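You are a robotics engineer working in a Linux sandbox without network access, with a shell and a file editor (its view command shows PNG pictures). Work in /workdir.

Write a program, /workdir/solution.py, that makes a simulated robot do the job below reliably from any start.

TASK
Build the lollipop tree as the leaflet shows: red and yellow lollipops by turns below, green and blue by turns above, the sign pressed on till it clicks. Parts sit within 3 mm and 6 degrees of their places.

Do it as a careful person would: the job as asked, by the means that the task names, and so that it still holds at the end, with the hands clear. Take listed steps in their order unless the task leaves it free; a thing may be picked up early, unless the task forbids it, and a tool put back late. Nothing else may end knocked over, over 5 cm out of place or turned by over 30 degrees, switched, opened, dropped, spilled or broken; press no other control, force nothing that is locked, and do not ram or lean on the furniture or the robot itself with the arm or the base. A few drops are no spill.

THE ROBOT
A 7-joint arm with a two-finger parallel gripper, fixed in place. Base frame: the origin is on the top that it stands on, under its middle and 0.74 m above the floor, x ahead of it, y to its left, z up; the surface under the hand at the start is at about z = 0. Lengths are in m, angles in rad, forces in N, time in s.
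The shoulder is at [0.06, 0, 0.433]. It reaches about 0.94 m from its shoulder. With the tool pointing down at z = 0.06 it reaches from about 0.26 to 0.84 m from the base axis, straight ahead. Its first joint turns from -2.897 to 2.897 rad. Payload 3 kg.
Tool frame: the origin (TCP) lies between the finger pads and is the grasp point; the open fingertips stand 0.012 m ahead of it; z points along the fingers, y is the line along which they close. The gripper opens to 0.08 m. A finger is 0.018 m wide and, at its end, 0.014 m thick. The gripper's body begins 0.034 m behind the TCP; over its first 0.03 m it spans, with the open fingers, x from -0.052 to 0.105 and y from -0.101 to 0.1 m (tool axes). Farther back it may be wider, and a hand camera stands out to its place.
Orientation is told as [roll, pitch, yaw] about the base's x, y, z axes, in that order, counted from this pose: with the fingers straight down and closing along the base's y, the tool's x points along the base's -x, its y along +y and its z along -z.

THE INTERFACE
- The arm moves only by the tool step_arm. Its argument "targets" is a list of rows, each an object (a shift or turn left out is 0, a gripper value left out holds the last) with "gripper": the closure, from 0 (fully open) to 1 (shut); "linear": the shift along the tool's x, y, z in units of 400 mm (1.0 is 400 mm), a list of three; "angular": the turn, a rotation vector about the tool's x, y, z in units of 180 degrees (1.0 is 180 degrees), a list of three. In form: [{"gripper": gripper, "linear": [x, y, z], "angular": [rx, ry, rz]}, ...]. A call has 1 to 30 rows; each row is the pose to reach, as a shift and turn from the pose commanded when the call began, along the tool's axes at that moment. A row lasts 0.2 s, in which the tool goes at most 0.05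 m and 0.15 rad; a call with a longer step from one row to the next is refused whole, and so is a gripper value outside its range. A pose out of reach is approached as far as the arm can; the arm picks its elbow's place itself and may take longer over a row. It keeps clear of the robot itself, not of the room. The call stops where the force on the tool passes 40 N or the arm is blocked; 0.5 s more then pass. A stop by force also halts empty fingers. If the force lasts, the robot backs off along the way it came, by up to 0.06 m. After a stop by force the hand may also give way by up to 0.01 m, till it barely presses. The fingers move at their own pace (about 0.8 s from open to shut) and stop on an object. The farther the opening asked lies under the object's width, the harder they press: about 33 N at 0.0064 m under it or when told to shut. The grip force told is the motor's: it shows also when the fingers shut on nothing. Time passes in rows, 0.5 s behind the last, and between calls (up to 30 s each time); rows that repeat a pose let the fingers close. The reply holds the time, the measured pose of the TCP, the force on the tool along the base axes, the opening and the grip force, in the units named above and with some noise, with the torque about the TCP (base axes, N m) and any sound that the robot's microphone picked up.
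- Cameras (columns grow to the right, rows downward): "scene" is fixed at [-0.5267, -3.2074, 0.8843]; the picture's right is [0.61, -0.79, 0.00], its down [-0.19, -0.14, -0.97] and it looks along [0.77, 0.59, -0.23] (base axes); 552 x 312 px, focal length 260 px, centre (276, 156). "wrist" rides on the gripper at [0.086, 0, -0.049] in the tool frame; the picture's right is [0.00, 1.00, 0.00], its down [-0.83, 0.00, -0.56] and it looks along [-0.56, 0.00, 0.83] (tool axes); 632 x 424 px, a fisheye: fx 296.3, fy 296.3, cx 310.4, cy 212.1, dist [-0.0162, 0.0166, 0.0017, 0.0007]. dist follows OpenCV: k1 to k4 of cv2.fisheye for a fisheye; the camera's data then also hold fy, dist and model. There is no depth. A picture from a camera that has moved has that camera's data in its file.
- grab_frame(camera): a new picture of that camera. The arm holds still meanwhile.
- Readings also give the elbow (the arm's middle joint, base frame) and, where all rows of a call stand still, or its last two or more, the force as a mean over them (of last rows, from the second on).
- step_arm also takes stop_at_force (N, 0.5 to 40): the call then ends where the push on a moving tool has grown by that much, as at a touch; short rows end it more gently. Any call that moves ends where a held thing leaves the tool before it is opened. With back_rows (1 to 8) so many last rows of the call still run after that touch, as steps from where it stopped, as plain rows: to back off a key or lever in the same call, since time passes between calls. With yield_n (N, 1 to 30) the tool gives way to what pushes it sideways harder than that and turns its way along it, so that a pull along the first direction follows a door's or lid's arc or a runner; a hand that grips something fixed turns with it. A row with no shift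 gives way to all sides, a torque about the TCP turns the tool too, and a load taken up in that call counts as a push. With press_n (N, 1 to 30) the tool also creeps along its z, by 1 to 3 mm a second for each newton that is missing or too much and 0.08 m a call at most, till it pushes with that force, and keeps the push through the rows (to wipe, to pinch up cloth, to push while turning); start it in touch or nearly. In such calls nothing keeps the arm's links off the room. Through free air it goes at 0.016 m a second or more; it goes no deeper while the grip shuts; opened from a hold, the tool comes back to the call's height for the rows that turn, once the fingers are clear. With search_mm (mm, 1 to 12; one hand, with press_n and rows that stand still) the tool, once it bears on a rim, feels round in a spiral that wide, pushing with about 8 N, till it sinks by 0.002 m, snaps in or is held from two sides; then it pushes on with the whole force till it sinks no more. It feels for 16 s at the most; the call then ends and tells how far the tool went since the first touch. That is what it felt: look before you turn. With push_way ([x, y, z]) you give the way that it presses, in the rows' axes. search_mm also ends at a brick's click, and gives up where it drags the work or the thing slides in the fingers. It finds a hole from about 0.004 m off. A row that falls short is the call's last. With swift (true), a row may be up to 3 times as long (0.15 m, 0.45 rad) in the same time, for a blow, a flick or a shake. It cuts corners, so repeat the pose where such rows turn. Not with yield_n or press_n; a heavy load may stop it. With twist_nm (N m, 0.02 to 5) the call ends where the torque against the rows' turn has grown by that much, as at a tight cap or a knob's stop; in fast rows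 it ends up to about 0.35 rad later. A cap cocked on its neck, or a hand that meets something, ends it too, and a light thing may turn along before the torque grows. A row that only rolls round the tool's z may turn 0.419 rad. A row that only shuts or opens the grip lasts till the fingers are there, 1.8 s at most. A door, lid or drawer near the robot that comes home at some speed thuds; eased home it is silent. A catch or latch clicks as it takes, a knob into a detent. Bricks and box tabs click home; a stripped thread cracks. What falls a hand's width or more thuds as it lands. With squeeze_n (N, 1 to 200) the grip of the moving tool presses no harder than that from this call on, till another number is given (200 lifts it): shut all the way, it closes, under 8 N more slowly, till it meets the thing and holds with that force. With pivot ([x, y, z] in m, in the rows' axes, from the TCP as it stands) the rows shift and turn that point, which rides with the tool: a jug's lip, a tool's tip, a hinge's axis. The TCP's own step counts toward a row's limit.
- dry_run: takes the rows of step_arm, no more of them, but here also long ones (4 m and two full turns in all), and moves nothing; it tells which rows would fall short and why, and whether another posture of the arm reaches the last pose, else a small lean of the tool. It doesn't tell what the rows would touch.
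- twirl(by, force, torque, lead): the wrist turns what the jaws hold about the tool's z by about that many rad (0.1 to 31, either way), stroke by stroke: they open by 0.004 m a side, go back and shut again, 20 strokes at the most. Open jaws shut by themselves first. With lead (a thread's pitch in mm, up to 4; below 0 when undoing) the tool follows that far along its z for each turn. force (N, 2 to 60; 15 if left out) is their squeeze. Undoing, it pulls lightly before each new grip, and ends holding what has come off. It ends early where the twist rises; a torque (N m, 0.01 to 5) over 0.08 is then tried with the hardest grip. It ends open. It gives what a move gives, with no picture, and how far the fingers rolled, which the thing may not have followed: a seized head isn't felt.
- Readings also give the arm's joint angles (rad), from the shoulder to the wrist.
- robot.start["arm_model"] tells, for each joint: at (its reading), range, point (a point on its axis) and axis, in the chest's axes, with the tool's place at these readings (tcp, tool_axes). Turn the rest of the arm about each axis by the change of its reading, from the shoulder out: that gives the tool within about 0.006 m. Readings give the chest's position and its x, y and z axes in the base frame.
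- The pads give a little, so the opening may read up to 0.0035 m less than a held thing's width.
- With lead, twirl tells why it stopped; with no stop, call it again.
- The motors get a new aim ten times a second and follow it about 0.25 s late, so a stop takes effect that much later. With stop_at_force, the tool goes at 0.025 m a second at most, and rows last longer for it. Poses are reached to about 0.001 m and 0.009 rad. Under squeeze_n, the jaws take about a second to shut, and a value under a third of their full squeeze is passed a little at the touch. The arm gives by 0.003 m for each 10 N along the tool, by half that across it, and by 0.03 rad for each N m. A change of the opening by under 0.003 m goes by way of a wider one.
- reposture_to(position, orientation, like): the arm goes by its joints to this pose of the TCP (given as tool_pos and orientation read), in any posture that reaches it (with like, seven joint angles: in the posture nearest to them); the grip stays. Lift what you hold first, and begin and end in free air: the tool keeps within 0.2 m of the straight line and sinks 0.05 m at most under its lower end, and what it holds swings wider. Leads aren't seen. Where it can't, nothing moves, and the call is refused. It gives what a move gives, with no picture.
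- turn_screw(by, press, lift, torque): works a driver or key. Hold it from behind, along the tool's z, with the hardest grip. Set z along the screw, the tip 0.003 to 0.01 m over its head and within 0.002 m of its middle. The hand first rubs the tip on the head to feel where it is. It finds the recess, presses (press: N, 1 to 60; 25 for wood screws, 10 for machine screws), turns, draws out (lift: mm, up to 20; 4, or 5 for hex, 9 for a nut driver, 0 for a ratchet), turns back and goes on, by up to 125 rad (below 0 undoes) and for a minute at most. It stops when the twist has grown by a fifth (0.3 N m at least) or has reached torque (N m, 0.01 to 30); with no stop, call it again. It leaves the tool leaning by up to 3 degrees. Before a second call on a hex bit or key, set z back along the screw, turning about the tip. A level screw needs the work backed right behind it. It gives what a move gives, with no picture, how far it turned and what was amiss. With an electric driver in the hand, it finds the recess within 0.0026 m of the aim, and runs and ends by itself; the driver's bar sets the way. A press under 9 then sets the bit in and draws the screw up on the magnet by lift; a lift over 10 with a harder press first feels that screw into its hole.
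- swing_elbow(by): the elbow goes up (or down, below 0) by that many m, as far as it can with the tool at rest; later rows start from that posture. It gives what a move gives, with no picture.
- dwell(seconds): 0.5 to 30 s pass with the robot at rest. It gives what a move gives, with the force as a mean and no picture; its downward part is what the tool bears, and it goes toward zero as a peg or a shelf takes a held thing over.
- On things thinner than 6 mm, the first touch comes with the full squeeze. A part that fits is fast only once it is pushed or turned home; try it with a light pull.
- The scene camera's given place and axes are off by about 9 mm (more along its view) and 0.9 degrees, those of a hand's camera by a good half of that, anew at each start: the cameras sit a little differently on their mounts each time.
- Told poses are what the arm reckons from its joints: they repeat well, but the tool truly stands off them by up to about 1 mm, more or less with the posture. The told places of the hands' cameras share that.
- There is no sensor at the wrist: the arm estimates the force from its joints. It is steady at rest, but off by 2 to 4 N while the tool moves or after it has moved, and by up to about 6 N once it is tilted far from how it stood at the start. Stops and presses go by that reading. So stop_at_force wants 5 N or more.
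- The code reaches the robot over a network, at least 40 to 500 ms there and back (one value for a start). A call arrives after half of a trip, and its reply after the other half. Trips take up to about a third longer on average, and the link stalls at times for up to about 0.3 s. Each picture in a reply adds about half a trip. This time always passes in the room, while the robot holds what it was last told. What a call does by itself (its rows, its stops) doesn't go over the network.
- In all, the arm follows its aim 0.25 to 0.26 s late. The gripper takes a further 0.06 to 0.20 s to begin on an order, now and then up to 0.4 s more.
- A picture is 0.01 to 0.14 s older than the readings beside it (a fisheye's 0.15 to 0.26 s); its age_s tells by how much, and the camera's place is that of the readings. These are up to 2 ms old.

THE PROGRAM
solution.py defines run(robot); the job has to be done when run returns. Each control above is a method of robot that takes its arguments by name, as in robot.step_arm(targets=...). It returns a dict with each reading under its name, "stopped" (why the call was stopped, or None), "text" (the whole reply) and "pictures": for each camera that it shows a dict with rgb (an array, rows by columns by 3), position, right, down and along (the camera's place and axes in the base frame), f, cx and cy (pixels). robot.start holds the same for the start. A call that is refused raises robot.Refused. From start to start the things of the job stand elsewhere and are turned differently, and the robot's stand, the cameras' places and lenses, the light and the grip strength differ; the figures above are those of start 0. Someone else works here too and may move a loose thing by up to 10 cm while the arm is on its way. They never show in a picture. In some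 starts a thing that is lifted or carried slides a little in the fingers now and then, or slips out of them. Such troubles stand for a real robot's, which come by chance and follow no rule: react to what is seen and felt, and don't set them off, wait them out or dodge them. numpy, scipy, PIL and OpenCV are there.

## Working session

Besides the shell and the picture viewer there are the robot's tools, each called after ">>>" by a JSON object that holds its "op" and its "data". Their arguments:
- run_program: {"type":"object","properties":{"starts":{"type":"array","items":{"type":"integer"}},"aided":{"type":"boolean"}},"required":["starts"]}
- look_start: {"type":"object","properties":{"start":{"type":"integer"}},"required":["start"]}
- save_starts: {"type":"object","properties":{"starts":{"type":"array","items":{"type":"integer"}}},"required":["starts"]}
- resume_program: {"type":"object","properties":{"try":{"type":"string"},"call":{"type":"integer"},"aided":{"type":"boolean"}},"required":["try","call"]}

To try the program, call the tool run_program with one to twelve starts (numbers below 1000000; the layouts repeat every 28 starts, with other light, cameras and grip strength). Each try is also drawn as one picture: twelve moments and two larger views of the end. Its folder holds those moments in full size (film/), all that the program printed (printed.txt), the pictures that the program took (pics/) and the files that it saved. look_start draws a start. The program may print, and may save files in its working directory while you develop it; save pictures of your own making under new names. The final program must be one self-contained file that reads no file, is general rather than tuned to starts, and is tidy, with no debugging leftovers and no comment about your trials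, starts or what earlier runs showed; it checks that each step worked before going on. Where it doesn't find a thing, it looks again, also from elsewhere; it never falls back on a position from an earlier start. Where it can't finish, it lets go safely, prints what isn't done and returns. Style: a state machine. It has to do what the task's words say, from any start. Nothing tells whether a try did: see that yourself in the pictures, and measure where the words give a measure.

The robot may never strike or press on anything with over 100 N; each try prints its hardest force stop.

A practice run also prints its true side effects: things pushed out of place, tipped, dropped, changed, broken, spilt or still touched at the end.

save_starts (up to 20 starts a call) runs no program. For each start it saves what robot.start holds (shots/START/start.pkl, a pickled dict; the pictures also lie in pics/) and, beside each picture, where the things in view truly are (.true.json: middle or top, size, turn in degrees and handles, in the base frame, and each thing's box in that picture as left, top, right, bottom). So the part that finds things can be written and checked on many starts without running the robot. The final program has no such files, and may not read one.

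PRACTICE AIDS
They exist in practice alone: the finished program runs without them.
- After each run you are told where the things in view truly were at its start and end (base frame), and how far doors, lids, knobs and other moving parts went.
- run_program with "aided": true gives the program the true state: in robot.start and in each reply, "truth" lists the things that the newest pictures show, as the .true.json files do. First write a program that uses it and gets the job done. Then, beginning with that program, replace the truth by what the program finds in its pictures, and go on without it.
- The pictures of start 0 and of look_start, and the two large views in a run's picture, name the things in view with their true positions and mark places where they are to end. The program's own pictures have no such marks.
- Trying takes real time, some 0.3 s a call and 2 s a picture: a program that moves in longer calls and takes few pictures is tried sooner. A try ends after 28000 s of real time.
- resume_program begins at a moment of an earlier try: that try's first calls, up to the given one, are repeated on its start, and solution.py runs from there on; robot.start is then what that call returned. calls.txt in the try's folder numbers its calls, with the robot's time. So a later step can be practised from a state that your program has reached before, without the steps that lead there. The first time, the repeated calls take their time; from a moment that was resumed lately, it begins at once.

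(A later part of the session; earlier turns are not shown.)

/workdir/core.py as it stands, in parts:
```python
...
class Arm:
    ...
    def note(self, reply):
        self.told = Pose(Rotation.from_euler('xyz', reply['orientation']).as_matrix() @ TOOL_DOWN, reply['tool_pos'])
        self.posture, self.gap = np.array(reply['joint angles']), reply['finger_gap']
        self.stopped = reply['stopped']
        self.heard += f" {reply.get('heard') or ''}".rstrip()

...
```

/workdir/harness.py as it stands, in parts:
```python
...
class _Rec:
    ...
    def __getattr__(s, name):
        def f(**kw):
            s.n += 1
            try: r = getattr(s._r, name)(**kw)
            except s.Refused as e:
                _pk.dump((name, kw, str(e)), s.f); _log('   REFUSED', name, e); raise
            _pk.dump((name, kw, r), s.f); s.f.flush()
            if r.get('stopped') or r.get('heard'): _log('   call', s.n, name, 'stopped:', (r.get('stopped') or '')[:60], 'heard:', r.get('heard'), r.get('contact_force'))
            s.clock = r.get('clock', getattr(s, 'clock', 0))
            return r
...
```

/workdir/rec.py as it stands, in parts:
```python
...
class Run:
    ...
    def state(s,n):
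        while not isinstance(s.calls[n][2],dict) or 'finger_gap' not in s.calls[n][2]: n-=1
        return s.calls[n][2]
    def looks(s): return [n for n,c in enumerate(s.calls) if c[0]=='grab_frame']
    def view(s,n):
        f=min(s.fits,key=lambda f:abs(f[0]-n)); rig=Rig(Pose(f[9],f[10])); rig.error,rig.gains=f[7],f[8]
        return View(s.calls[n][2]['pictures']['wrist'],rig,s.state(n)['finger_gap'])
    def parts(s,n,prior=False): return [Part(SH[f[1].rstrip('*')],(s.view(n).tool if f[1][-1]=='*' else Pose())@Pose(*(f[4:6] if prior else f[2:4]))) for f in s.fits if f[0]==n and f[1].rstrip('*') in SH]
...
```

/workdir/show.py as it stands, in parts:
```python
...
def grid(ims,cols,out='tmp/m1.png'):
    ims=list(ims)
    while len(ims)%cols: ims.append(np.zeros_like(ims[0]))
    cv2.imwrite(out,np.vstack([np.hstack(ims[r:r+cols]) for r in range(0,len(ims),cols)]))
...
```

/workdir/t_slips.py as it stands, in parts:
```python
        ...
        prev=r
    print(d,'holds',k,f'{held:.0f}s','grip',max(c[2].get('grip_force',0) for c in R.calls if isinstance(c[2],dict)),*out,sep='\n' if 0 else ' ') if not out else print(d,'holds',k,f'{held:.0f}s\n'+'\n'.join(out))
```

```bash
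cd /workdir; free -m; cat /sys/fs/cgroup/memory.max /sys/fs/cgroup/memory.peak /sys/fs/cgroup/memory.events 2>/dev/null; pgrep -fa t_odd; dmesg 2>/dev/null | tail -3; cut -c1-200 runs/029_start82/log.txt | awk '/\[117\].*choose/,/\[135\]/' | head -20;  cut -c1-170 runs/029_start68/log.txt | awk '/\[897\].*choose/,/\[912\]/' | head -30; python3 rec.py 029s82 3 1 - 123 127 132r 139r 143r 147r; cp tmp/m1.png tmp/m2.png;  python3 rec.py 029s68 3 1 - 55 58 62 904 955 964
```

```text
               total        used        free      shared  buff/cache   available
Mem:            3984         355        2592          13        1273        3629
Swap:              0           0           0
[117] t=216 choose small tier
   route sign [890.6, 34.4, 12.0]  ( -0.35 (0.6 0.0) 0.0 0.0) 0.8 [-0.14  1.1   0.22  1.14  0.5   0.58 -1.28] 1.7s
[117] t=216 approach sign
   travel [0.26, 0.33, 0.33, 0.18]
   fit@123 sign x1 score 0.85 shift [-3.3, -0.9, -0.3] turn [-0.1, 0.0, -0.9]
   fit@125 sign x1 score 0.85 shift [-0.5, 0.4, 1.0] turn [-0.2, 0.1, 0.5]
   fit@127 sign x1 score 0.87 shift [0.0, 0.1, 0.1] turn [-0.1, 0.0, 0.0]
[127] t=233 grasp sign
   SETBACK The sign was not lifted. | 
[130] t=239 recover sign
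[130] t=239 survey sign
   call 131 step_arm stopped:  heard: thud [0.7, -2.0, -1.7]
[132] t=240 search sign
   travel [0.18, 0.33, 0.33, 0.33]
   travel [0.33, 0.33, 0.33, 0.33]
   travel [0.33, 0.33, 0.33, 0.33]
   travel [0.33, 0.33, 0.41, 0.41]
   travel [0.41, 0.41, 0.41, 0.41]
   travel [0.41, 0.41, 0.41, 0.41]
   travel [0.41, 0.41, 0.41, 0.41]
[897] t=2108 choose red lollipop
   route blue lollipop [639.4, -25.3, 16.0] (small tier 1.0) ( 4.71 (0.6 0.0) 0.0 0.0) 0.81 [-0.21  0.97  0.07  1.34  0.27  1.58  0.35] 6.4s
[897] t=2108 approach blue lollipop
   travel [0.19, 0.33, 0.33, 0.14]
   fit@904 blue lollipop x1 score 0.71 shift [0.2, 0.1, -0.0] turn [0.0, -0.0, 0.0]
   fit@904 blue head x1 score 0.76 shift [0.7, -0.3, -7.1] turn [-0.0, -0.0, -0.0]
   fit@904 blue lollipop x3 score 0.98 shift [1.3, -0.9, -5.9] turn [0.0, -0.8, 0.1]
   fit@904 blue lollipop x3 score 0.69 shift [-0.5, 0.4, -0.0] turn [-0.0, -1.1, 0.0]
[904] t=2129 replan blue lollipop
[905] t=2132 choose blue lollipop
   route blue lollipop [641.5, -26.6, 3.0] aside ( 1.57 (-1.55 0.0) 0.0 0.0) 0.05 [-0.1   0.58  0.05  1.93  0.25  1.09 -2.76] 4.2s
[905] t=2132 approach blue lollipop
   travel [0.14, 0.33, 0.33, 0.17]
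   fit@912 blue lollipop x1 score 0.66 shift [-4.9, 3.1, -0.0] turn [-0.0, -0.7, -0.0]
   fit@912 blue head x1 score 0.00 shift [0.0, 0.0, 0.0] turn [0.0, 0.0, 0.0]
   SETBACK The blue lollipop is not where it was. | 
[912] t=2150 recover blue lollipopTraceback (most recent call last):
  File "/workdir/rec.py", line 30, in <module>
    n=min(R.looks(),key=lambda k:abs(k-int(a.rstrip('r')))); v=R.view(n); P=[] if a.endswith('r') else R.parts(n)
                                                               ~~~~~~^^^
  File "/workdir/rec.py", line 22, in view
    f=min(s.fits,key=lambda f:abs(f[0]-n)); rig=Rig(Pose(f[9],f[10])); rig.error,rig.gains=f[7],f[8]
ValueError: min() iterable argument is empty
cp: cannot stat 'tmp/m1.png': No such file or directory
```

View /workdir/tmp/m2.png

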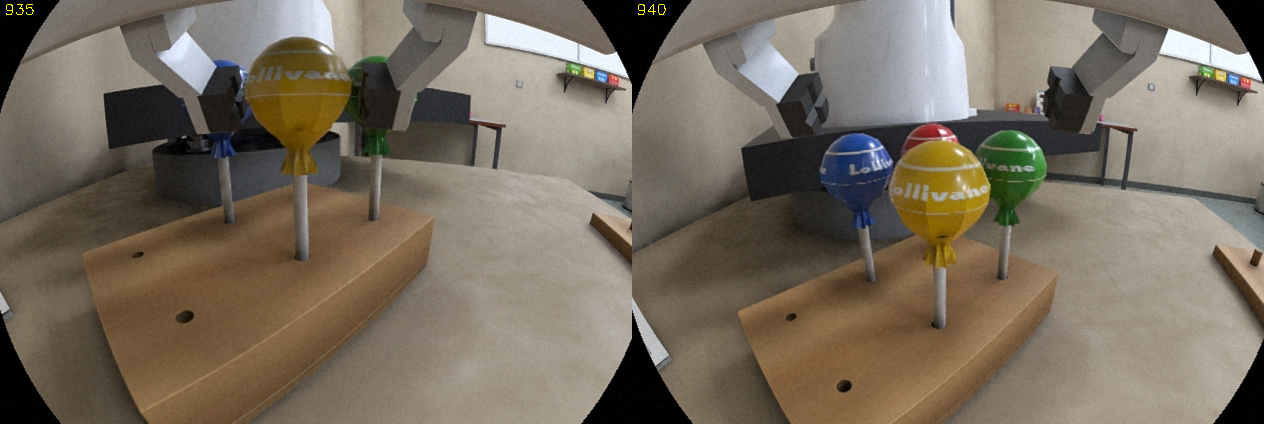

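View /workdir/tmp/m1.png

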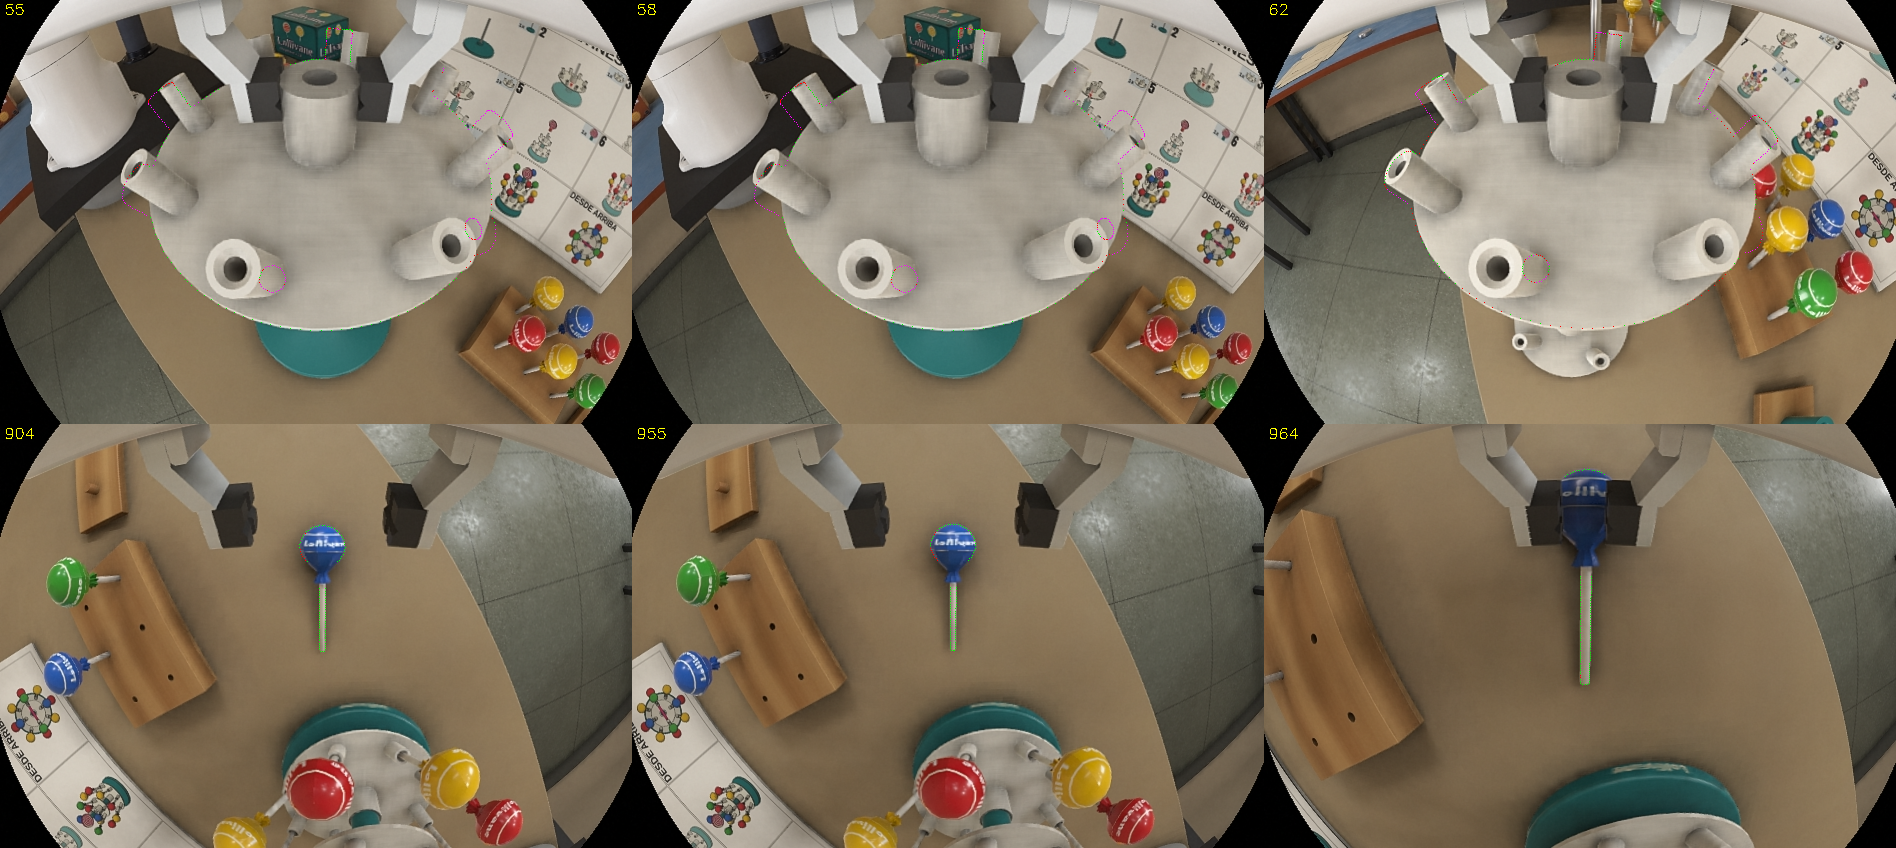

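```bash
cd /workdir; cat t_wood.py | head -20; sed -n 1,71p src/40_find.py; python3 - <<'E'
from rec import *
R=Run('029s82')
ims=[]
for n in (123,127,132,139,143,147):
    n=min(R.looks(),key=lambda k:abs(k-n)); im=np.ascontiguousarray(R.calls[n][2]['pictures']['wrist']['rgb'][...,::-1]); cv2.putText(im,str(n),(4,14),0,0.5,(0,255,255),1); ims.append(im)
show.grid(ims,3)
for n in range(127,133):
    c=R.calls[n]; print(n,c[0],isinstance(c[2],dict) and [c[2].get(k) for k in('tool_pos','finger_gap','grip_force','contact_force','stopped','clock')])
E
```

```text
from snap import *
import time
def stock_views(R,k=0):
    S=snaps(R); ts=[s for s in S if s[1]=='take_stock']; n=ts[k][0]
    sv=[s[0] for s in S if s[1] in('survey','seek_foot') and s[0]<=n][-1]
    j=job_of(ts[k][2]); V=[R.view(i) for i in R.looks() if sv<i<=n]
    for v in V: v.rig=j.arm.rig
    return j,V
if __name__=='__main__':
    for r in sys.argv[1:]:
        R=Run(r); S=snaps(R); b=job_of([s for s in S if s[1]=='choose'][0][2]).bench; b.holders=[]; out=[]
        b.note_holders(BLOCK,LOLLIPOPS.values()); b.note_holders(BOARD,(SPACER,SIGN))
        for h in b.holders:
            d=[min(norm((p.pose.p-x)*FLAT) for p in b.loose) for x in h.pose(h.shape.core)]
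            out.append(f'{h.shape.name} {h.pose.p.round(3).tolist()} {np.degrees(h.pose.yaw):.0f} {np.round(np.array(d)*1000).astype(int).tolist()}')
        print(r,len(b.loose),*out)
    print(len(BLOCK.beads),len(BOARD.beads),len(b.beads()))
# ---------------------------------------------------------------- finding things

CELL = 0.004
HEAD_IN_BLOCK = 0.089
TABLE_DEPTH = 0.71
BACKDROPS = 8
FALLEN_HEIGHTS = (0.006, 0.016, 0.03, 0.046, 0.064, 0.085, 0.108, 0.135, 0.165)
FALLEN_TILTS = np.arange(0.02, 2.6, 0.07)


def disc_kernel(inner, outer):
    steps = np.arange(-np.ceil(outer / CELL), np.ceil(outer / CELL) + 1) * CELL
    radius = np.hypot(*np.meshgrid(steps, steps))
    kernel = ((radius >= inner) & (radius <= outer)).astype(np.float32)
    return kernel / kernel.sum()


def paint_share(paint, points, views, sightings=None):
    """For each point, the share of the views that see the paint there."""
    sightings = sightings or [view.sight(points) for view in views]
    seen = sum(view.sample(view.mask(paint), pixels) * shown for view, (pixels, shown) in zip(views, sightings))
    count = sum(shown.astype(np.float32) for _, shown in sightings)
    return seen / np.maximum(count, min(len(views), 2))


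class Chart:
    """A plan of the area about a centre, onto which the views are laid at a chosen height."""

    def __init__(self, views, centre, reach, table=None):
        self.views, self.layers = views, {}
        self.grid = np.mgrid[-reach:reach:CELL, -reach:reach:CELL, 0:1][..., 0].transpose(1, 2, 0) + centre * FLAT
        self.on_table = True
        if table:
            self.depth, self.side = np.moveaxis(table.inverse()(self.grid)[..., :2], -1, 0)
            self.on_table = ((cv2.filter2D(self.share('table', 0.0), -1, disc_kernel(0, 0.12)) > 0.12)
                             & (self.depth > -0.01) & (self.depth < TABLE_DEPTH))

    def share(self, paint, z):
        if z not in self.layers:
            self.layers[z] = [view.sight(self.grid + z * UP) for view in self.views]
        return paint_share(paint, self.grid, self.views, self.layers[z])

    def patch(self, paint, z, radius):
        """For each cell, how clearly a round patch of the paint lies about it at this height."""
        share = self.share(paint, z)
        return np.maximum(cv2.filter2D(share, -1, disc_kernel(0, 0.9 * radius))
                          - cv2.filter2D(share, -1, disc_kernel(radius + 0.006, radius + 0.018)), 0)

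    def peaks(self, score, apart, least, most):
        peak = (score >= ndimage.maximum_filter(score, 2 * int(apart / CELL) + 1)) & (score > least) & self.on_table
        return self.grid[peak][np.argsort(-score[peak])[:most]]

    def at(self, layer, points):
        cells = np.rint((points[..., :2] - self.grid[0, 0, :2]) / CELL).astype(int)
        return np.pad(layer, 1)[tuple(np.moveaxis(np.clip(cells + 1, 0, np.add(layer.shape, 1)), -1, 0))]


def standing_places(shape, chart, base=0.0):
    """Places where the part may stand as it was laid out; for a tier, at the height `base`."""
    if shape is FOOT:
        return chart.peaks(chart.patch('teal', 0.015, shape.size), 0.07, 0.3, 3)
    if shape in (LARGE_TIER, SMALL_TIER):
        return chart.peaks(chart.patch('white', base + 0.008, shape.size), 0.04, 0.15, 2) + base * UP
    if shape is SPACER:
        return chart.peaks(chart.patch('teal', BOARD_TOP + 0.024, shape.size), 0.012, 0.1, 6) + BOARD_TOP * UP
    if shape is SIGN:
        sleeve = 0.1 + chart.patch('teal', BOARD_TOP + 0.01, 0.01)
        disc = chart.patch('pink', BOARD_TOP + SIGN_MIDDLE, shape.size)
        return chart.peaks(sleeve * disc, 0.02, 0.01, 3) + BOARD_TOP * UP
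    return chart.peaks(chart.patch(shape.paint, HEAD_IN_BLOCK, shape.size), 0.014, 0.15, 6) + HEAD_IN_BLOCK * UP

127 grab_frame [None, None, None, None, None, None]
128 step_arm [[0.8836, 0.0317, 0.0674], 0.0076, 27.0, [1.3, -2.2, -0.9], None, 235.4]
129 step_arm [[0.8844, 0.0317, 0.103], 0.0076, 26.7, [1.0, -2.2, -1.4], None, 237.5]
130 step_arm [[0.8838, 0.032, 0.1791], 0.0, 21.0, [0.8, -1.9, -1.4], None, 238.8]
131 step_arm [[0.8838, 0.032, 0.1789], 0.0799, 0.1, [0.7, -2.0, -1.7], None, 240.3]
132 grab_frame [None, None, None, None, None, None]
```

View /workdir/tmp/m1.png

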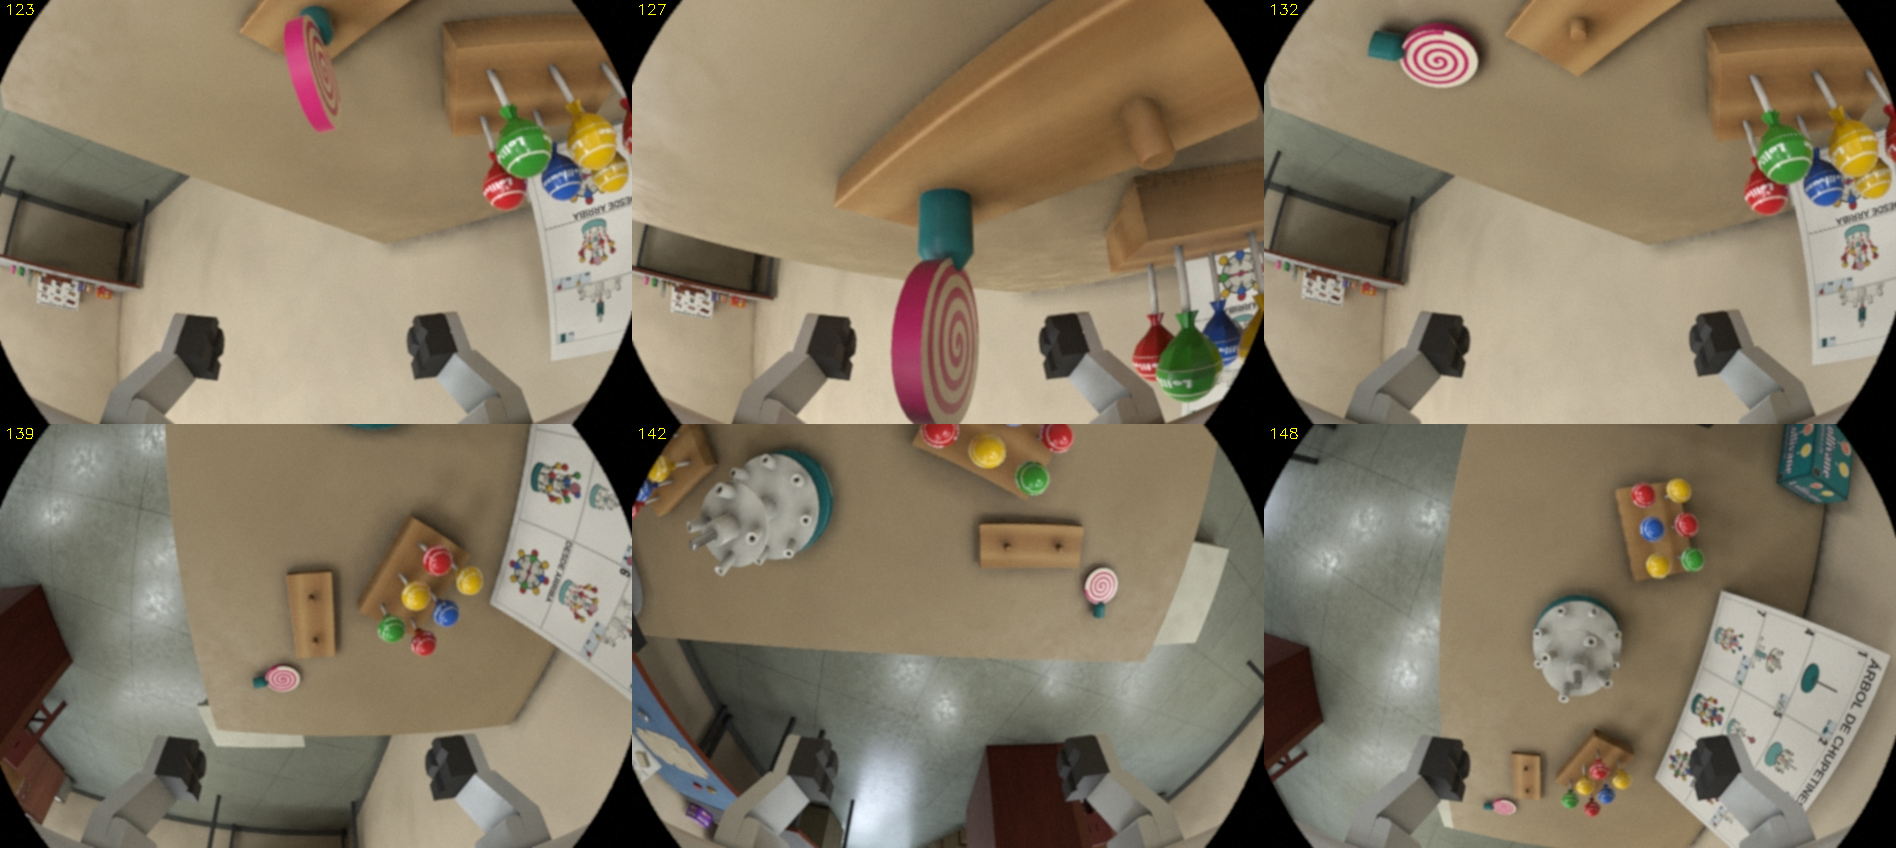

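```bash
cd /workdir && ls && wc -l src/* && cat build.sh mk.sh && free -m && nproc
```

```text
allplan.sh
build.sh
core.py
core_026.py
core_028.py
core_029.py
data
dev.py
e1.py
e2.py
e3.py
e4.py
e5.py
ed.py
exp_drop.py
exp_head.py
exp_sv.py
geomfit.py
harness.py
lay.py
lib0.py
lib1.py
mk.sh
mkheld.py
mkworld.py
pics
rec.py
runs
shots
show.py
snap.py
solution.py
src
src_bak_026
src_bak_028
src_bak_029
src_bak_ctx
start0
t_a.py
t_b.py
t_cal.py
t_d2.py
t_d3.py
t_d4.py
t_d5.py
t_d6.py
t_d7.py
t_d8.py
t_d9.py
t_diag.py
t_dims.py
t_down.py
t_find.py
t_g.py
t_g2.py
t_g3.py
t_g4.py
t_gauge.py
t_gauge2.py
t_gold.py
t_held.py
t_held2.py
t_leaf.py
t_leaf0.py
t_lol.py
t_ly.py
t_ly2.py
t_ly3.py
t_ly4.py
t_odd.py
t_one.py
t_ord.py
t_ord2.py
t_plan.py
t_prof.py
t_rep.py
t_s4.py
t_seek.py
t_sg.py
t_slips.py
t_sp.py
t_stock.py
t_t.py
t_tab.py
t_tight.py
t_tight2.py
t_tight3.py
t_unused.py
t_v.py
t_wood.py
t_x.py
t_x2.py
t_y.py
tmp
tools_montage.py
worlds
    14 src/00_head.py
    88 src/10_geometry.py
    77 src/20_kinematics.py
   224 src/25_shapes.py
   110 src/26_kit.py
    35 src/27_hand.py
   102 src/30_camera.py
   191 src/35_fit.py
   189 src/40_find.py
   142 src/45_tree.py
    99 src/50_arm.py
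   200 src/55_plan.py
   176 src/57_grips.py
   264 src/60_bench.py
   386 src/70_job.py
  2297 total
#!/bin/bash
cd /workdir
python3 - <<'PY'
import glob
open('core.py','w').write('\n\n'.join(open(f).read() for f in sorted(glob.glob('src/*.py'))))
PY
#!/bin/bash
# mk.sh [run call [state]] ; EXP=file adds an experiment(job)
cd /workdir; ./build.sh; cat core.py harness.py $EXP > solution.py
if [ -n "$1" ]; then echo "_RESUME = ('$1', $2${3:+, '$3'})" >> solution.py; fi
python3 -c "import solution"
               total        used        free      shared  buff/cache   available
Mem:            3984         330        2925          13         965        3654
Swap:              0           0           0
2
```

```bash
cd /workdir && cat src/70_job.py
```

```text
# ---------------------------------------------------------------- the job

TOUCH, BUMP = 6.0, 12.0
MOST_SETBACKS, MOST_MISSES = 24, 7
AIMS = 0.0013 * np.array([(0, 0, 0), (0, 0, 0), (1, 0, 0), (-1, 0, 0), (0, 1, 0), (0, -1, 0), (2, 0, 0), (-2, 0, 0)])
FEELERS = 0.0018 * np.array(sorted(((x + y % 2 / 2, 0.87 * y, 0) for y in (-1, 0, 1) for x in range(-3, 4 - abs(y))),
                                   key=lambda step: np.hypot(step[0], 1.5 * step[1])))
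SIDES = (-1.55, 0.0, 1.55, 3.1)


def high_outlooks(place, sides=SIDES):
    yaws = bearing(outwards(place)) + np.array(sides)
    return [Pose(tool_axes(yaw, -0.3), place * FLAT - 0.08 * heading(yaw) + 0.41 * UP) for yaw in yaws]


def low_outlooks(place, height, sides=SIDES):
    yaws = bearing(outwards(place)) + np.array(sides[::-1])
    return [Pose(tool_axes(yaw), place * FLAT - 0.02 * heading(yaw) + height * UP) for yaw in yaws]


def table_rounds(table):
    """Rounds of outlooks from one end of the table to the other: along its middle, its front and its back."""
    rows = [[table([depth, side, 0]) for side in (-0.45, -0.22, 0.22, 0.45)] for depth in (0.28, 0.12, 0.44)]
    return [[pose for place in row if norm(outwards(place)) > 0.25 for pose in high_outlooks(place, SIDES[:3])]
            for row in rows]


def backdrop_outlooks(spots, here):
    """Poses in which the load is seen against the bare table, in light from one side and another."""
    spots = sorted(spots[:BACKDROPS], key=lambda spot: norm(spot - here))
    views = [(spot, bearing(outwards(spot)) + side, height) for height in (0.19, 0.28) for spot in spots
             for side in (0, 1.3, -1.3, 2.8)]
    return [Pose(tool_axes(yaw), spot - 0.07 * heading(yaw) + height * UP) for spot, yaw, height in views]


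class Setback(Exception):
    """A step has not worked. The places that it names have to be looked at again."""

    def __init__(self, reason, *places):
        super().__init__(reason)
        self.places = list(places)


def require(condition, reason, *places):
    if not condition:
        raise Setback(reason, *places)


class Job:
    """The state machine: each state is a method that returns the next one. A setback in any of
    them leads to `recover`."""

    def __init__(self, robot):
        self.arm = Arm(robot)
        self.bench = Bench(self.arm.kinematics)
        self.views, self.rounds, self.doubtful, self.way_back = [], [], [], []
        self.part = self.grip = self.socket = self.pick = self.route = self.load_view = None
        self.built, self.setbacks, self.misses, self.pole_seen = 0, 0, 0, False

    def run(self, state):
        while state != self.finish and self.setbacks < MOST_SETBACKS:
            try:
                state = state()
            except (Setback, ValueError, IndexError) as trouble:
                print(trouble)
                self.doubtful += getattr(trouble, 'places', [])
                self.setbacks, state = self.setbacks + 1, self.recover
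        self.finish()

    # ---- moves that the states share

    def go(self, posture):
        """Travels to the posture. Where no way shows from a low place, the hand is first raised with care."""
        arm = self.arm
        while not (postures := self.bench.travel(arm.posture, posture, arm.gap, arm.load)):
            if arm.pose.p[2] > 0.3 or not arm.move(arm.pose.shifted(0.06 * UP), step=0.01, stop_at_force=BUMP):
                return False
        return arm.travel(postures)

    def advance(self, pose):
        """Goes on to the pose with care, and notes the way back."""
        self.way_back.insert(0, self.arm.pose)
        require(self.arm.move(pose, step=0.01, rest=1, stop_at_force=BUMP), 'The hand did not get through.')

    def views_from(self, poses):
        """Yields a view from each of the poses that can be reached."""
        arm = self.arm
        for pose, posture in self.bench.stations(poses, arm.gap, arm.load):
            if self.go(posture):
                arm.move(pose)
                yield arm.look(learn_seat=not self.bench.tree)
            require(not arm.load or self.holding(), 'The part has left the fingers.')

    def retreat(self):
        self.arm.move(*self.way_back, step=0.01)
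        self.way_back = []

    def holding(self):
        return self.arm.gap > self.grip.width / 2

    def push(self, beyond, force):
        """Goes in along the route, at most that far beyond its end, till the force is met. Tells how
        far short of the end it stopped."""
        arm, end = self.arm, self.route.contact
        way = unit(end.p - self.route.near.p)
        arm.move(end.shifted(beyond * way), step=0.002, stop_at_force=force)
        require(self.holding(), 'The part has left the fingers.')
        return (end.p - arm.pose.p) @ way

    def feel_onto_pole(self, beyond):
        """Pushes lightly along the route. Where the load's rim meets the pole's end, it is raised and tried
        a little to the side, most widely along the camera's view. Tells how far short of the end it stopped."""
        arm, planned = self.arm, self.route
        self.way_back.insert(0, arm.pose)
        for shift in upright((0, 0, 0), bearing(planned.near.R[:, 0]))(FEELERS):
            self.route = planned.shifted(shift)
            if shift.any():
                arm.move(arm.pose.shifted(0.003 * UP), self.route.near.shifted(-0.004 * UP))
            short = self.push(beyond, TOUCH)
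            if (arm.pose @ arm.load.pose).p[2] < POLE_TOP - 0.003:
                return short
        self.misses += 2
        raise Setback(f'The {arm.load.shape.name} did not go onto the pole.')

    def go_aside(self):
        """Takes the load to a free spot, or else to where it came from."""
        ways = (self.bench.way_down(self.arm.load, self.grip, most_lean) for most_lean in (0.75, 0.35, 0.0))
        self.route = next(filter(None, ways), self.pick)
        return self.go(self.route.posture) and self.holding()

    def let_go(self):
        """Lowers the load till it touches, and opens the fingers."""
        arm, top = self.arm, self.arm.pose
        height = Part(arm.load.shape, top @ arm.load.pose).bottom()
        arm.move(top.shifted((0.012 - height) * UP), step=0.01, stop_at_force=BUMP)
        arm.move(arm.pose.shifted(-0.012 * UP * (not arm.stopped)), step=0.002, stop_at_force=TOUCH)
        arm.set_gap(self.grip.opening)
        arm.load = None
        self.doubtful.append(arm.pose.p)
        arm.move(arm.pose @ BACK_OFF, top, step=0.02)

    # ---- states: taking stock

    def seek_foot(self):
        """Looks about from where the hand is till the foot shows, and then at the foot from all sides."""
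        views, here = [self.arm.look()], self.arm.pose.p
        for side in SIDES + SIDES:
            for guess in standing_places(FOOT, Chart(views, 0.4 * heading(0.0), 0.8))[:1]:
                self.views = list(self.views_from(high_outlooks(guess)))
                views += self.views
                for place in standing_places(FOOT, Chart(self.views or views, guess, 0.25))[:1]:
                    self.views += self.views_from(low_outlooks(place, 0.27))
                    if len(self.views) > 3 and self.bench.calibrate(self.views, place):
                        self.rounds = table_rounds(self.bench.table)
                        return self.take_stock
            views += self.views_from([Pose(tool_axes(bearing(here) + side), here * FLAT + HIGH_TRAVEL * UP)])
        return self.finish

    def survey(self):
        """Starts afresh with views of the tree and of the places in doubt."""
        bench, tree = self.bench, self.bench.tree.guide.pose.p
        if not self.arm.load:
            self.arm.set_gap(FULL_GAP)
        places = [bench.outlook_place(place) for place in self.doubtful[-1:] if norm((place - tree) * FLAT) > 0.12]
        outlooks = [pose for place in places for pose in low_outlooks(place, TRAVEL_HEIGHT, SIDES[:3])]
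        self.rounds = [outlooks + high_outlooks(tree) + low_outlooks(tree, TRAVEL_HEIGHT), *table_rounds(bench.table)]
        self.views, self.doubtful = [self.arm.look()], []
        return self.search

    def search(self):
        """Adds the next round of views. When none is left, all that has been given up gets a new chance."""
        if not self.rounds:
            self.setbacks += MOST_SETBACKS // 3
            self.bench.failed_routes, self.bench.mirages = [], []
            raise Setback('What is needed next is not to be seen or not to be reached.')
        self.views += self.views_from([pose.shifted(0.07 * UP * bool(self.arm.load)) for pose in self.rounds.pop(0)])
        return self.take_stock if len(self.views) > 3 else self.search

    def take_stock(self):
        if not self.bench.take_stock(self.views, self.arm.load, self.arm.heard_click()):
            return self.search
        return self.gauge if self.arm.load else self.choose

    def choose(self):
        """Picks the next part. Without one, the table is looked over before the job is ended."""
        built = len(self.bench.tree.parts())
        if built > self.built:
            self.built, self.setbacks, self.bench.mirages = built, 0, []
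        plan = next(filter(None, self.bench.plans()), None)
        if plan:
            self.part, self.route, self.socket = plan
            self.grip, self.views = self.route.choice[0], []
            return self.approach
        if not self.views:
            return self.survey
        return self.search if self.bench.tree.wanted() else self.finish

    # ---- states: taking a part

    def approach(self):
        """Brings the open fingers round the part, and finds it anew at each stage."""
        arm, part, views = self.arm, self.part, []
        planned = self.route.contact
        require(self.go(self.route.posture) and arm.set_gap(self.grip.opening), 'The way to the part was barred.')
        for stage in ('hover', 'near', 'contact'):
            self.advance(getattr(self.route, stage))
            views.append(arm.look())
            found, score = self.bench.refind(part, views)
            if score < 0.35:
                self.bench.mirages.append(part.middle())
                raise Setback(f'The {part.shape.name} is not where it was.', part.middle())
            part.pose = found.pose
            self.route = pick_route(part, *self.route.choice)
            distance, angle = planned.gap_to(self.route.contact)
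            if distance > 0.012 or angle > 0.25:
                return self.replan
        self.load_view = views[-1]
        return self.grasp

    def replan(self):
        """Chooses anew, since the part does not lie as the route to it took for granted."""
        self.retreat()
        self.setbacks += 1
        return self.choose

    def grasp(self):
        arm, part, route, grip = self.arm, self.part, self.route, self.grip
        arm.set_gap(0.0)
        if abs(arm.gap - grip.width) > 0.004:
            arm.set_gap(grip.opening)
            raise Setback(f'The grip on the {part.shape.name} missed.', part.middle())
        turned = upright((0, 0, 0), grip.askew(route.choice[1]))
        arm.load = Part(part.shape, arm.pose.inverse() @ part.pose @ turned)
        self.bench.loose.remove(part)
        self.pick, self.misses = route, 0
        lifted_off = arm.move(route.off, step=0.01, stop_at_force=BUMP)
        arm.move(route.hover, rest=1)
        route.posture, self.way_back = arm.posture, []
        require(lifted_off and self.holding(), f'The {part.shape.name} was not lifted.')
        return self.lay_down if self.socket is ASIDE else self.gauge

    def gauge(self):
        """Measures how the part sits in the fingers, before changing backgrounds till two measures agree."""
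        arm, load, measures = self.arm, self.arm.load, []
        outlooks = backdrop_outlooks(self.bench.spots, arm.pose.p)[self.misses // 2 % 3::3]
        for view in itertools.chain([arm.look()], itertools.islice(self.views_from(outlooks), 6)):
            require(self.holding(), 'The part has left the fingers.')
            moved = has_moved(load, self.load_view, view)
            found = gauged(load, view, moved)
            settled = found and borne_out(found, measures + [load] * (not moved))
            if settled:
                arm.load, self.load_view, self.views = settled, view, []
                return self.carry
            measures += [found] * bool(found)
        self.misses += 2
        raise Setback(f'The {load.shape.name} is not clearly seen in the fingers.')

    def carry(self):
        load = self.arm.load
        sockets = [socket for shape, socket in self.bench.tree.wanted() if shape is load.shape]
        for self.socket in sorted(sockets, key=lambda socket: socket != self.socket):
            route = self.bench.way_home(load, self.grip, self.socket)
            if route:
                self.route = route
                require(self.go(route.posture), 'The way to the tree was cut short.')
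                return self.align
        return self.lay_down

    def lay_down(self):
        """Sets down a part that can't go to its place as it is held, to take it up anew."""
        require(self.go_aside(), 'The way to a free spot was cut short.')
        self.let_go()
        self.setbacks += 1
        return self.survey

    # ---- states: putting a part on

    def align(self):
        """Brings the part just before its place, finding the tree anew at each stage."""
        arm, tree, load = self.arm, self.bench.tree, self.arm.load
        guide = tree.part(self.socket[0]) if self.socket else tree.guide
        aimed = Part(load.shape, load.pose.shifted(AIMS[self.misses % len(AIMS)]))
        for stage in ('hover', 'near', 'near', 'near'):
            self.advance(getattr(self.route, stage))
            view = arm.look()
            require(self.holding() and (self.setbacks % 4 == 3 or not has_moved(load, self.load_view, view)),
                    f'The {load.shape.name} has slid in the fingers.')
            self.pole_seen = tree.track(guide, [view])
            require(self.pole_seen is not False, 'The tree is not where it was.', guide.pose.p)
            self.route = home_route(tree, aimed, self.socket, self.route.choice)
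            if norm((arm.pose @ load.pose).p - (self.route.near @ load.pose).p) < 0.0008:
                break
        self.misses += 1
        self.advance(self.route.near)
        return self.plant if self.socket else self.press_on if load.shape is SIGN else self.thread

    def thread(self):
        """Slides a tier or the spacer down the pole. Where the load hid the tree, the pole has to come through."""
        arm, name = self.arm, self.arm.load.shape.name
        require(self.feel_onto_pole(0.0) < 0.003 or self.push(0.0, BUMP) < 0.02, f'The {name} is stuck on the pole.')
        if not self.pole_seen:
            top = arm.load.pose @ Pose(p=arm.load.shape.holes[0].centre + 0.002 * UP)
            share, _ = support(Part(POLE_END, top), [arm.look().of_load()], within=3.0)
            require(share > 0.5, f'The pole does not come through the {name}.', arm.pose.p)
        return self.release

    def press_on(self):
        """Presses the sign on till it clicks."""
        self.feel_onto_pole(0.006)
        for force in (2 * TOUCH, 3 * TOUCH):
            if self.arm.heard_click() or self.push(0.006, force) > 0.01:
                break
        require(self.arm.heard_click(), 'The sign has not clicked.')
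        return self.release

    def plant(self):
        """Pushes the stick to the bottom of its socket, and by it turns the tier into line."""
        arm, tree = self.arm, self.bench.tree
        self.way_back.insert(0, arm.pose)
        require(abs(self.push(0.007, TOUCH)) < 0.004, 'The stick did not meet the bottom of its socket.')
        tier = tree.part(self.socket[0])
        tree.track(tier, [arm.look()])
        twist = np.clip(tree.twist(self.socket), -0.2, 0.2)
        if abs(twist) > 0.04:
            pole, eased = upright(tier.pose.p), arm.pose.shifted(0.002 * (arm.pose @ arm.load.pose).axis)
            turns = [pole @ upright((0, 0, 0), angle) @ pole.inverse() for angle in np.linspace(0, twist, 5)]
            if arm.move(*[motion @ eased for motion in turns], stop_at_force=BUMP):
                tier.pose = turns[-1] @ tier.pose
        return self.release

    def release(self):
        arm = self.arm
        hover = arm.pose @ self.route.contact.inverse() @ self.route.hover
        self.part.pose = arm.pose @ arm.load.pose
        require(arm.set_gap(self.grip.opening), 'The fingers did not open.')
        arm.load, self.way_back = None, [hover]
        require(arm.move(arm.pose @ BACK_OFF, hover, step=0.02, rest=1), 'The hand did not come clear.')
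        self.way_back = []
        return self.check

    def check(self):
        """Makes sure that the part has stayed in its place."""
        tree, shape, views = self.bench.tree, self.part.shape, [self.arm.look()]
        if self.socket:
            in_order = tree.track(tree.part(self.socket[0]), views) is not False
            placed = in_order and tree.fill(self.socket, shape.paint, views)
        else:
            placed = (shape is not SIGN or self.arm.heard_click()) and tree.take_on(shape, self.part.pose.yaw, views)
        require(placed, f'The {shape.name} is not seen in its place.', self.part.pose.p)
        return self.choose

    # ---- states: trouble and the end

    def recover(self):
        """Goes back the way that the hand came, and decides what has to be seen again."""
        arm = self.arm
        self.bench.failed_routes += [self.route] * bool(self.route)
        if arm.load and not self.holding():
            print(f'The {arm.load.shape.name} has slipped out of the fingers.')
            arm.load = None
            self.doubtful.append(arm.pose.p)
        self.retreat()
        if not self.bench.tree:
            return self.seek_foot
        if arm.load and (self.misses >= MOST_MISSES or self.socket is ASIDE):
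            return self.lay_down
        return self.survey if self.doubtful or not arm.load or self.setbacks % 3 == 0 else self.gauge

    def finish(self):
        arm, tree = self.arm, self.bench.tree
        self.retreat()
        if arm.load and self.holding():
            self.go_aside()
            self.let_go()
        arm.travel([arm.posture, lifted(arm.kinematics, arm.posture, HIGH_TRAVEL)])
        if not tree:
            print('Not done: the foot of the tree was not found.')
        elif tree.lacking():
            print('Not on the tree: ' + ', '.join(f'{count} x {shape.name}' for shape, count in tree.lacking().items()))
        else:
            print('The tree is built.')


def run(robot):
    job = Job(robot)
    job.run(job.seek_foot)
```

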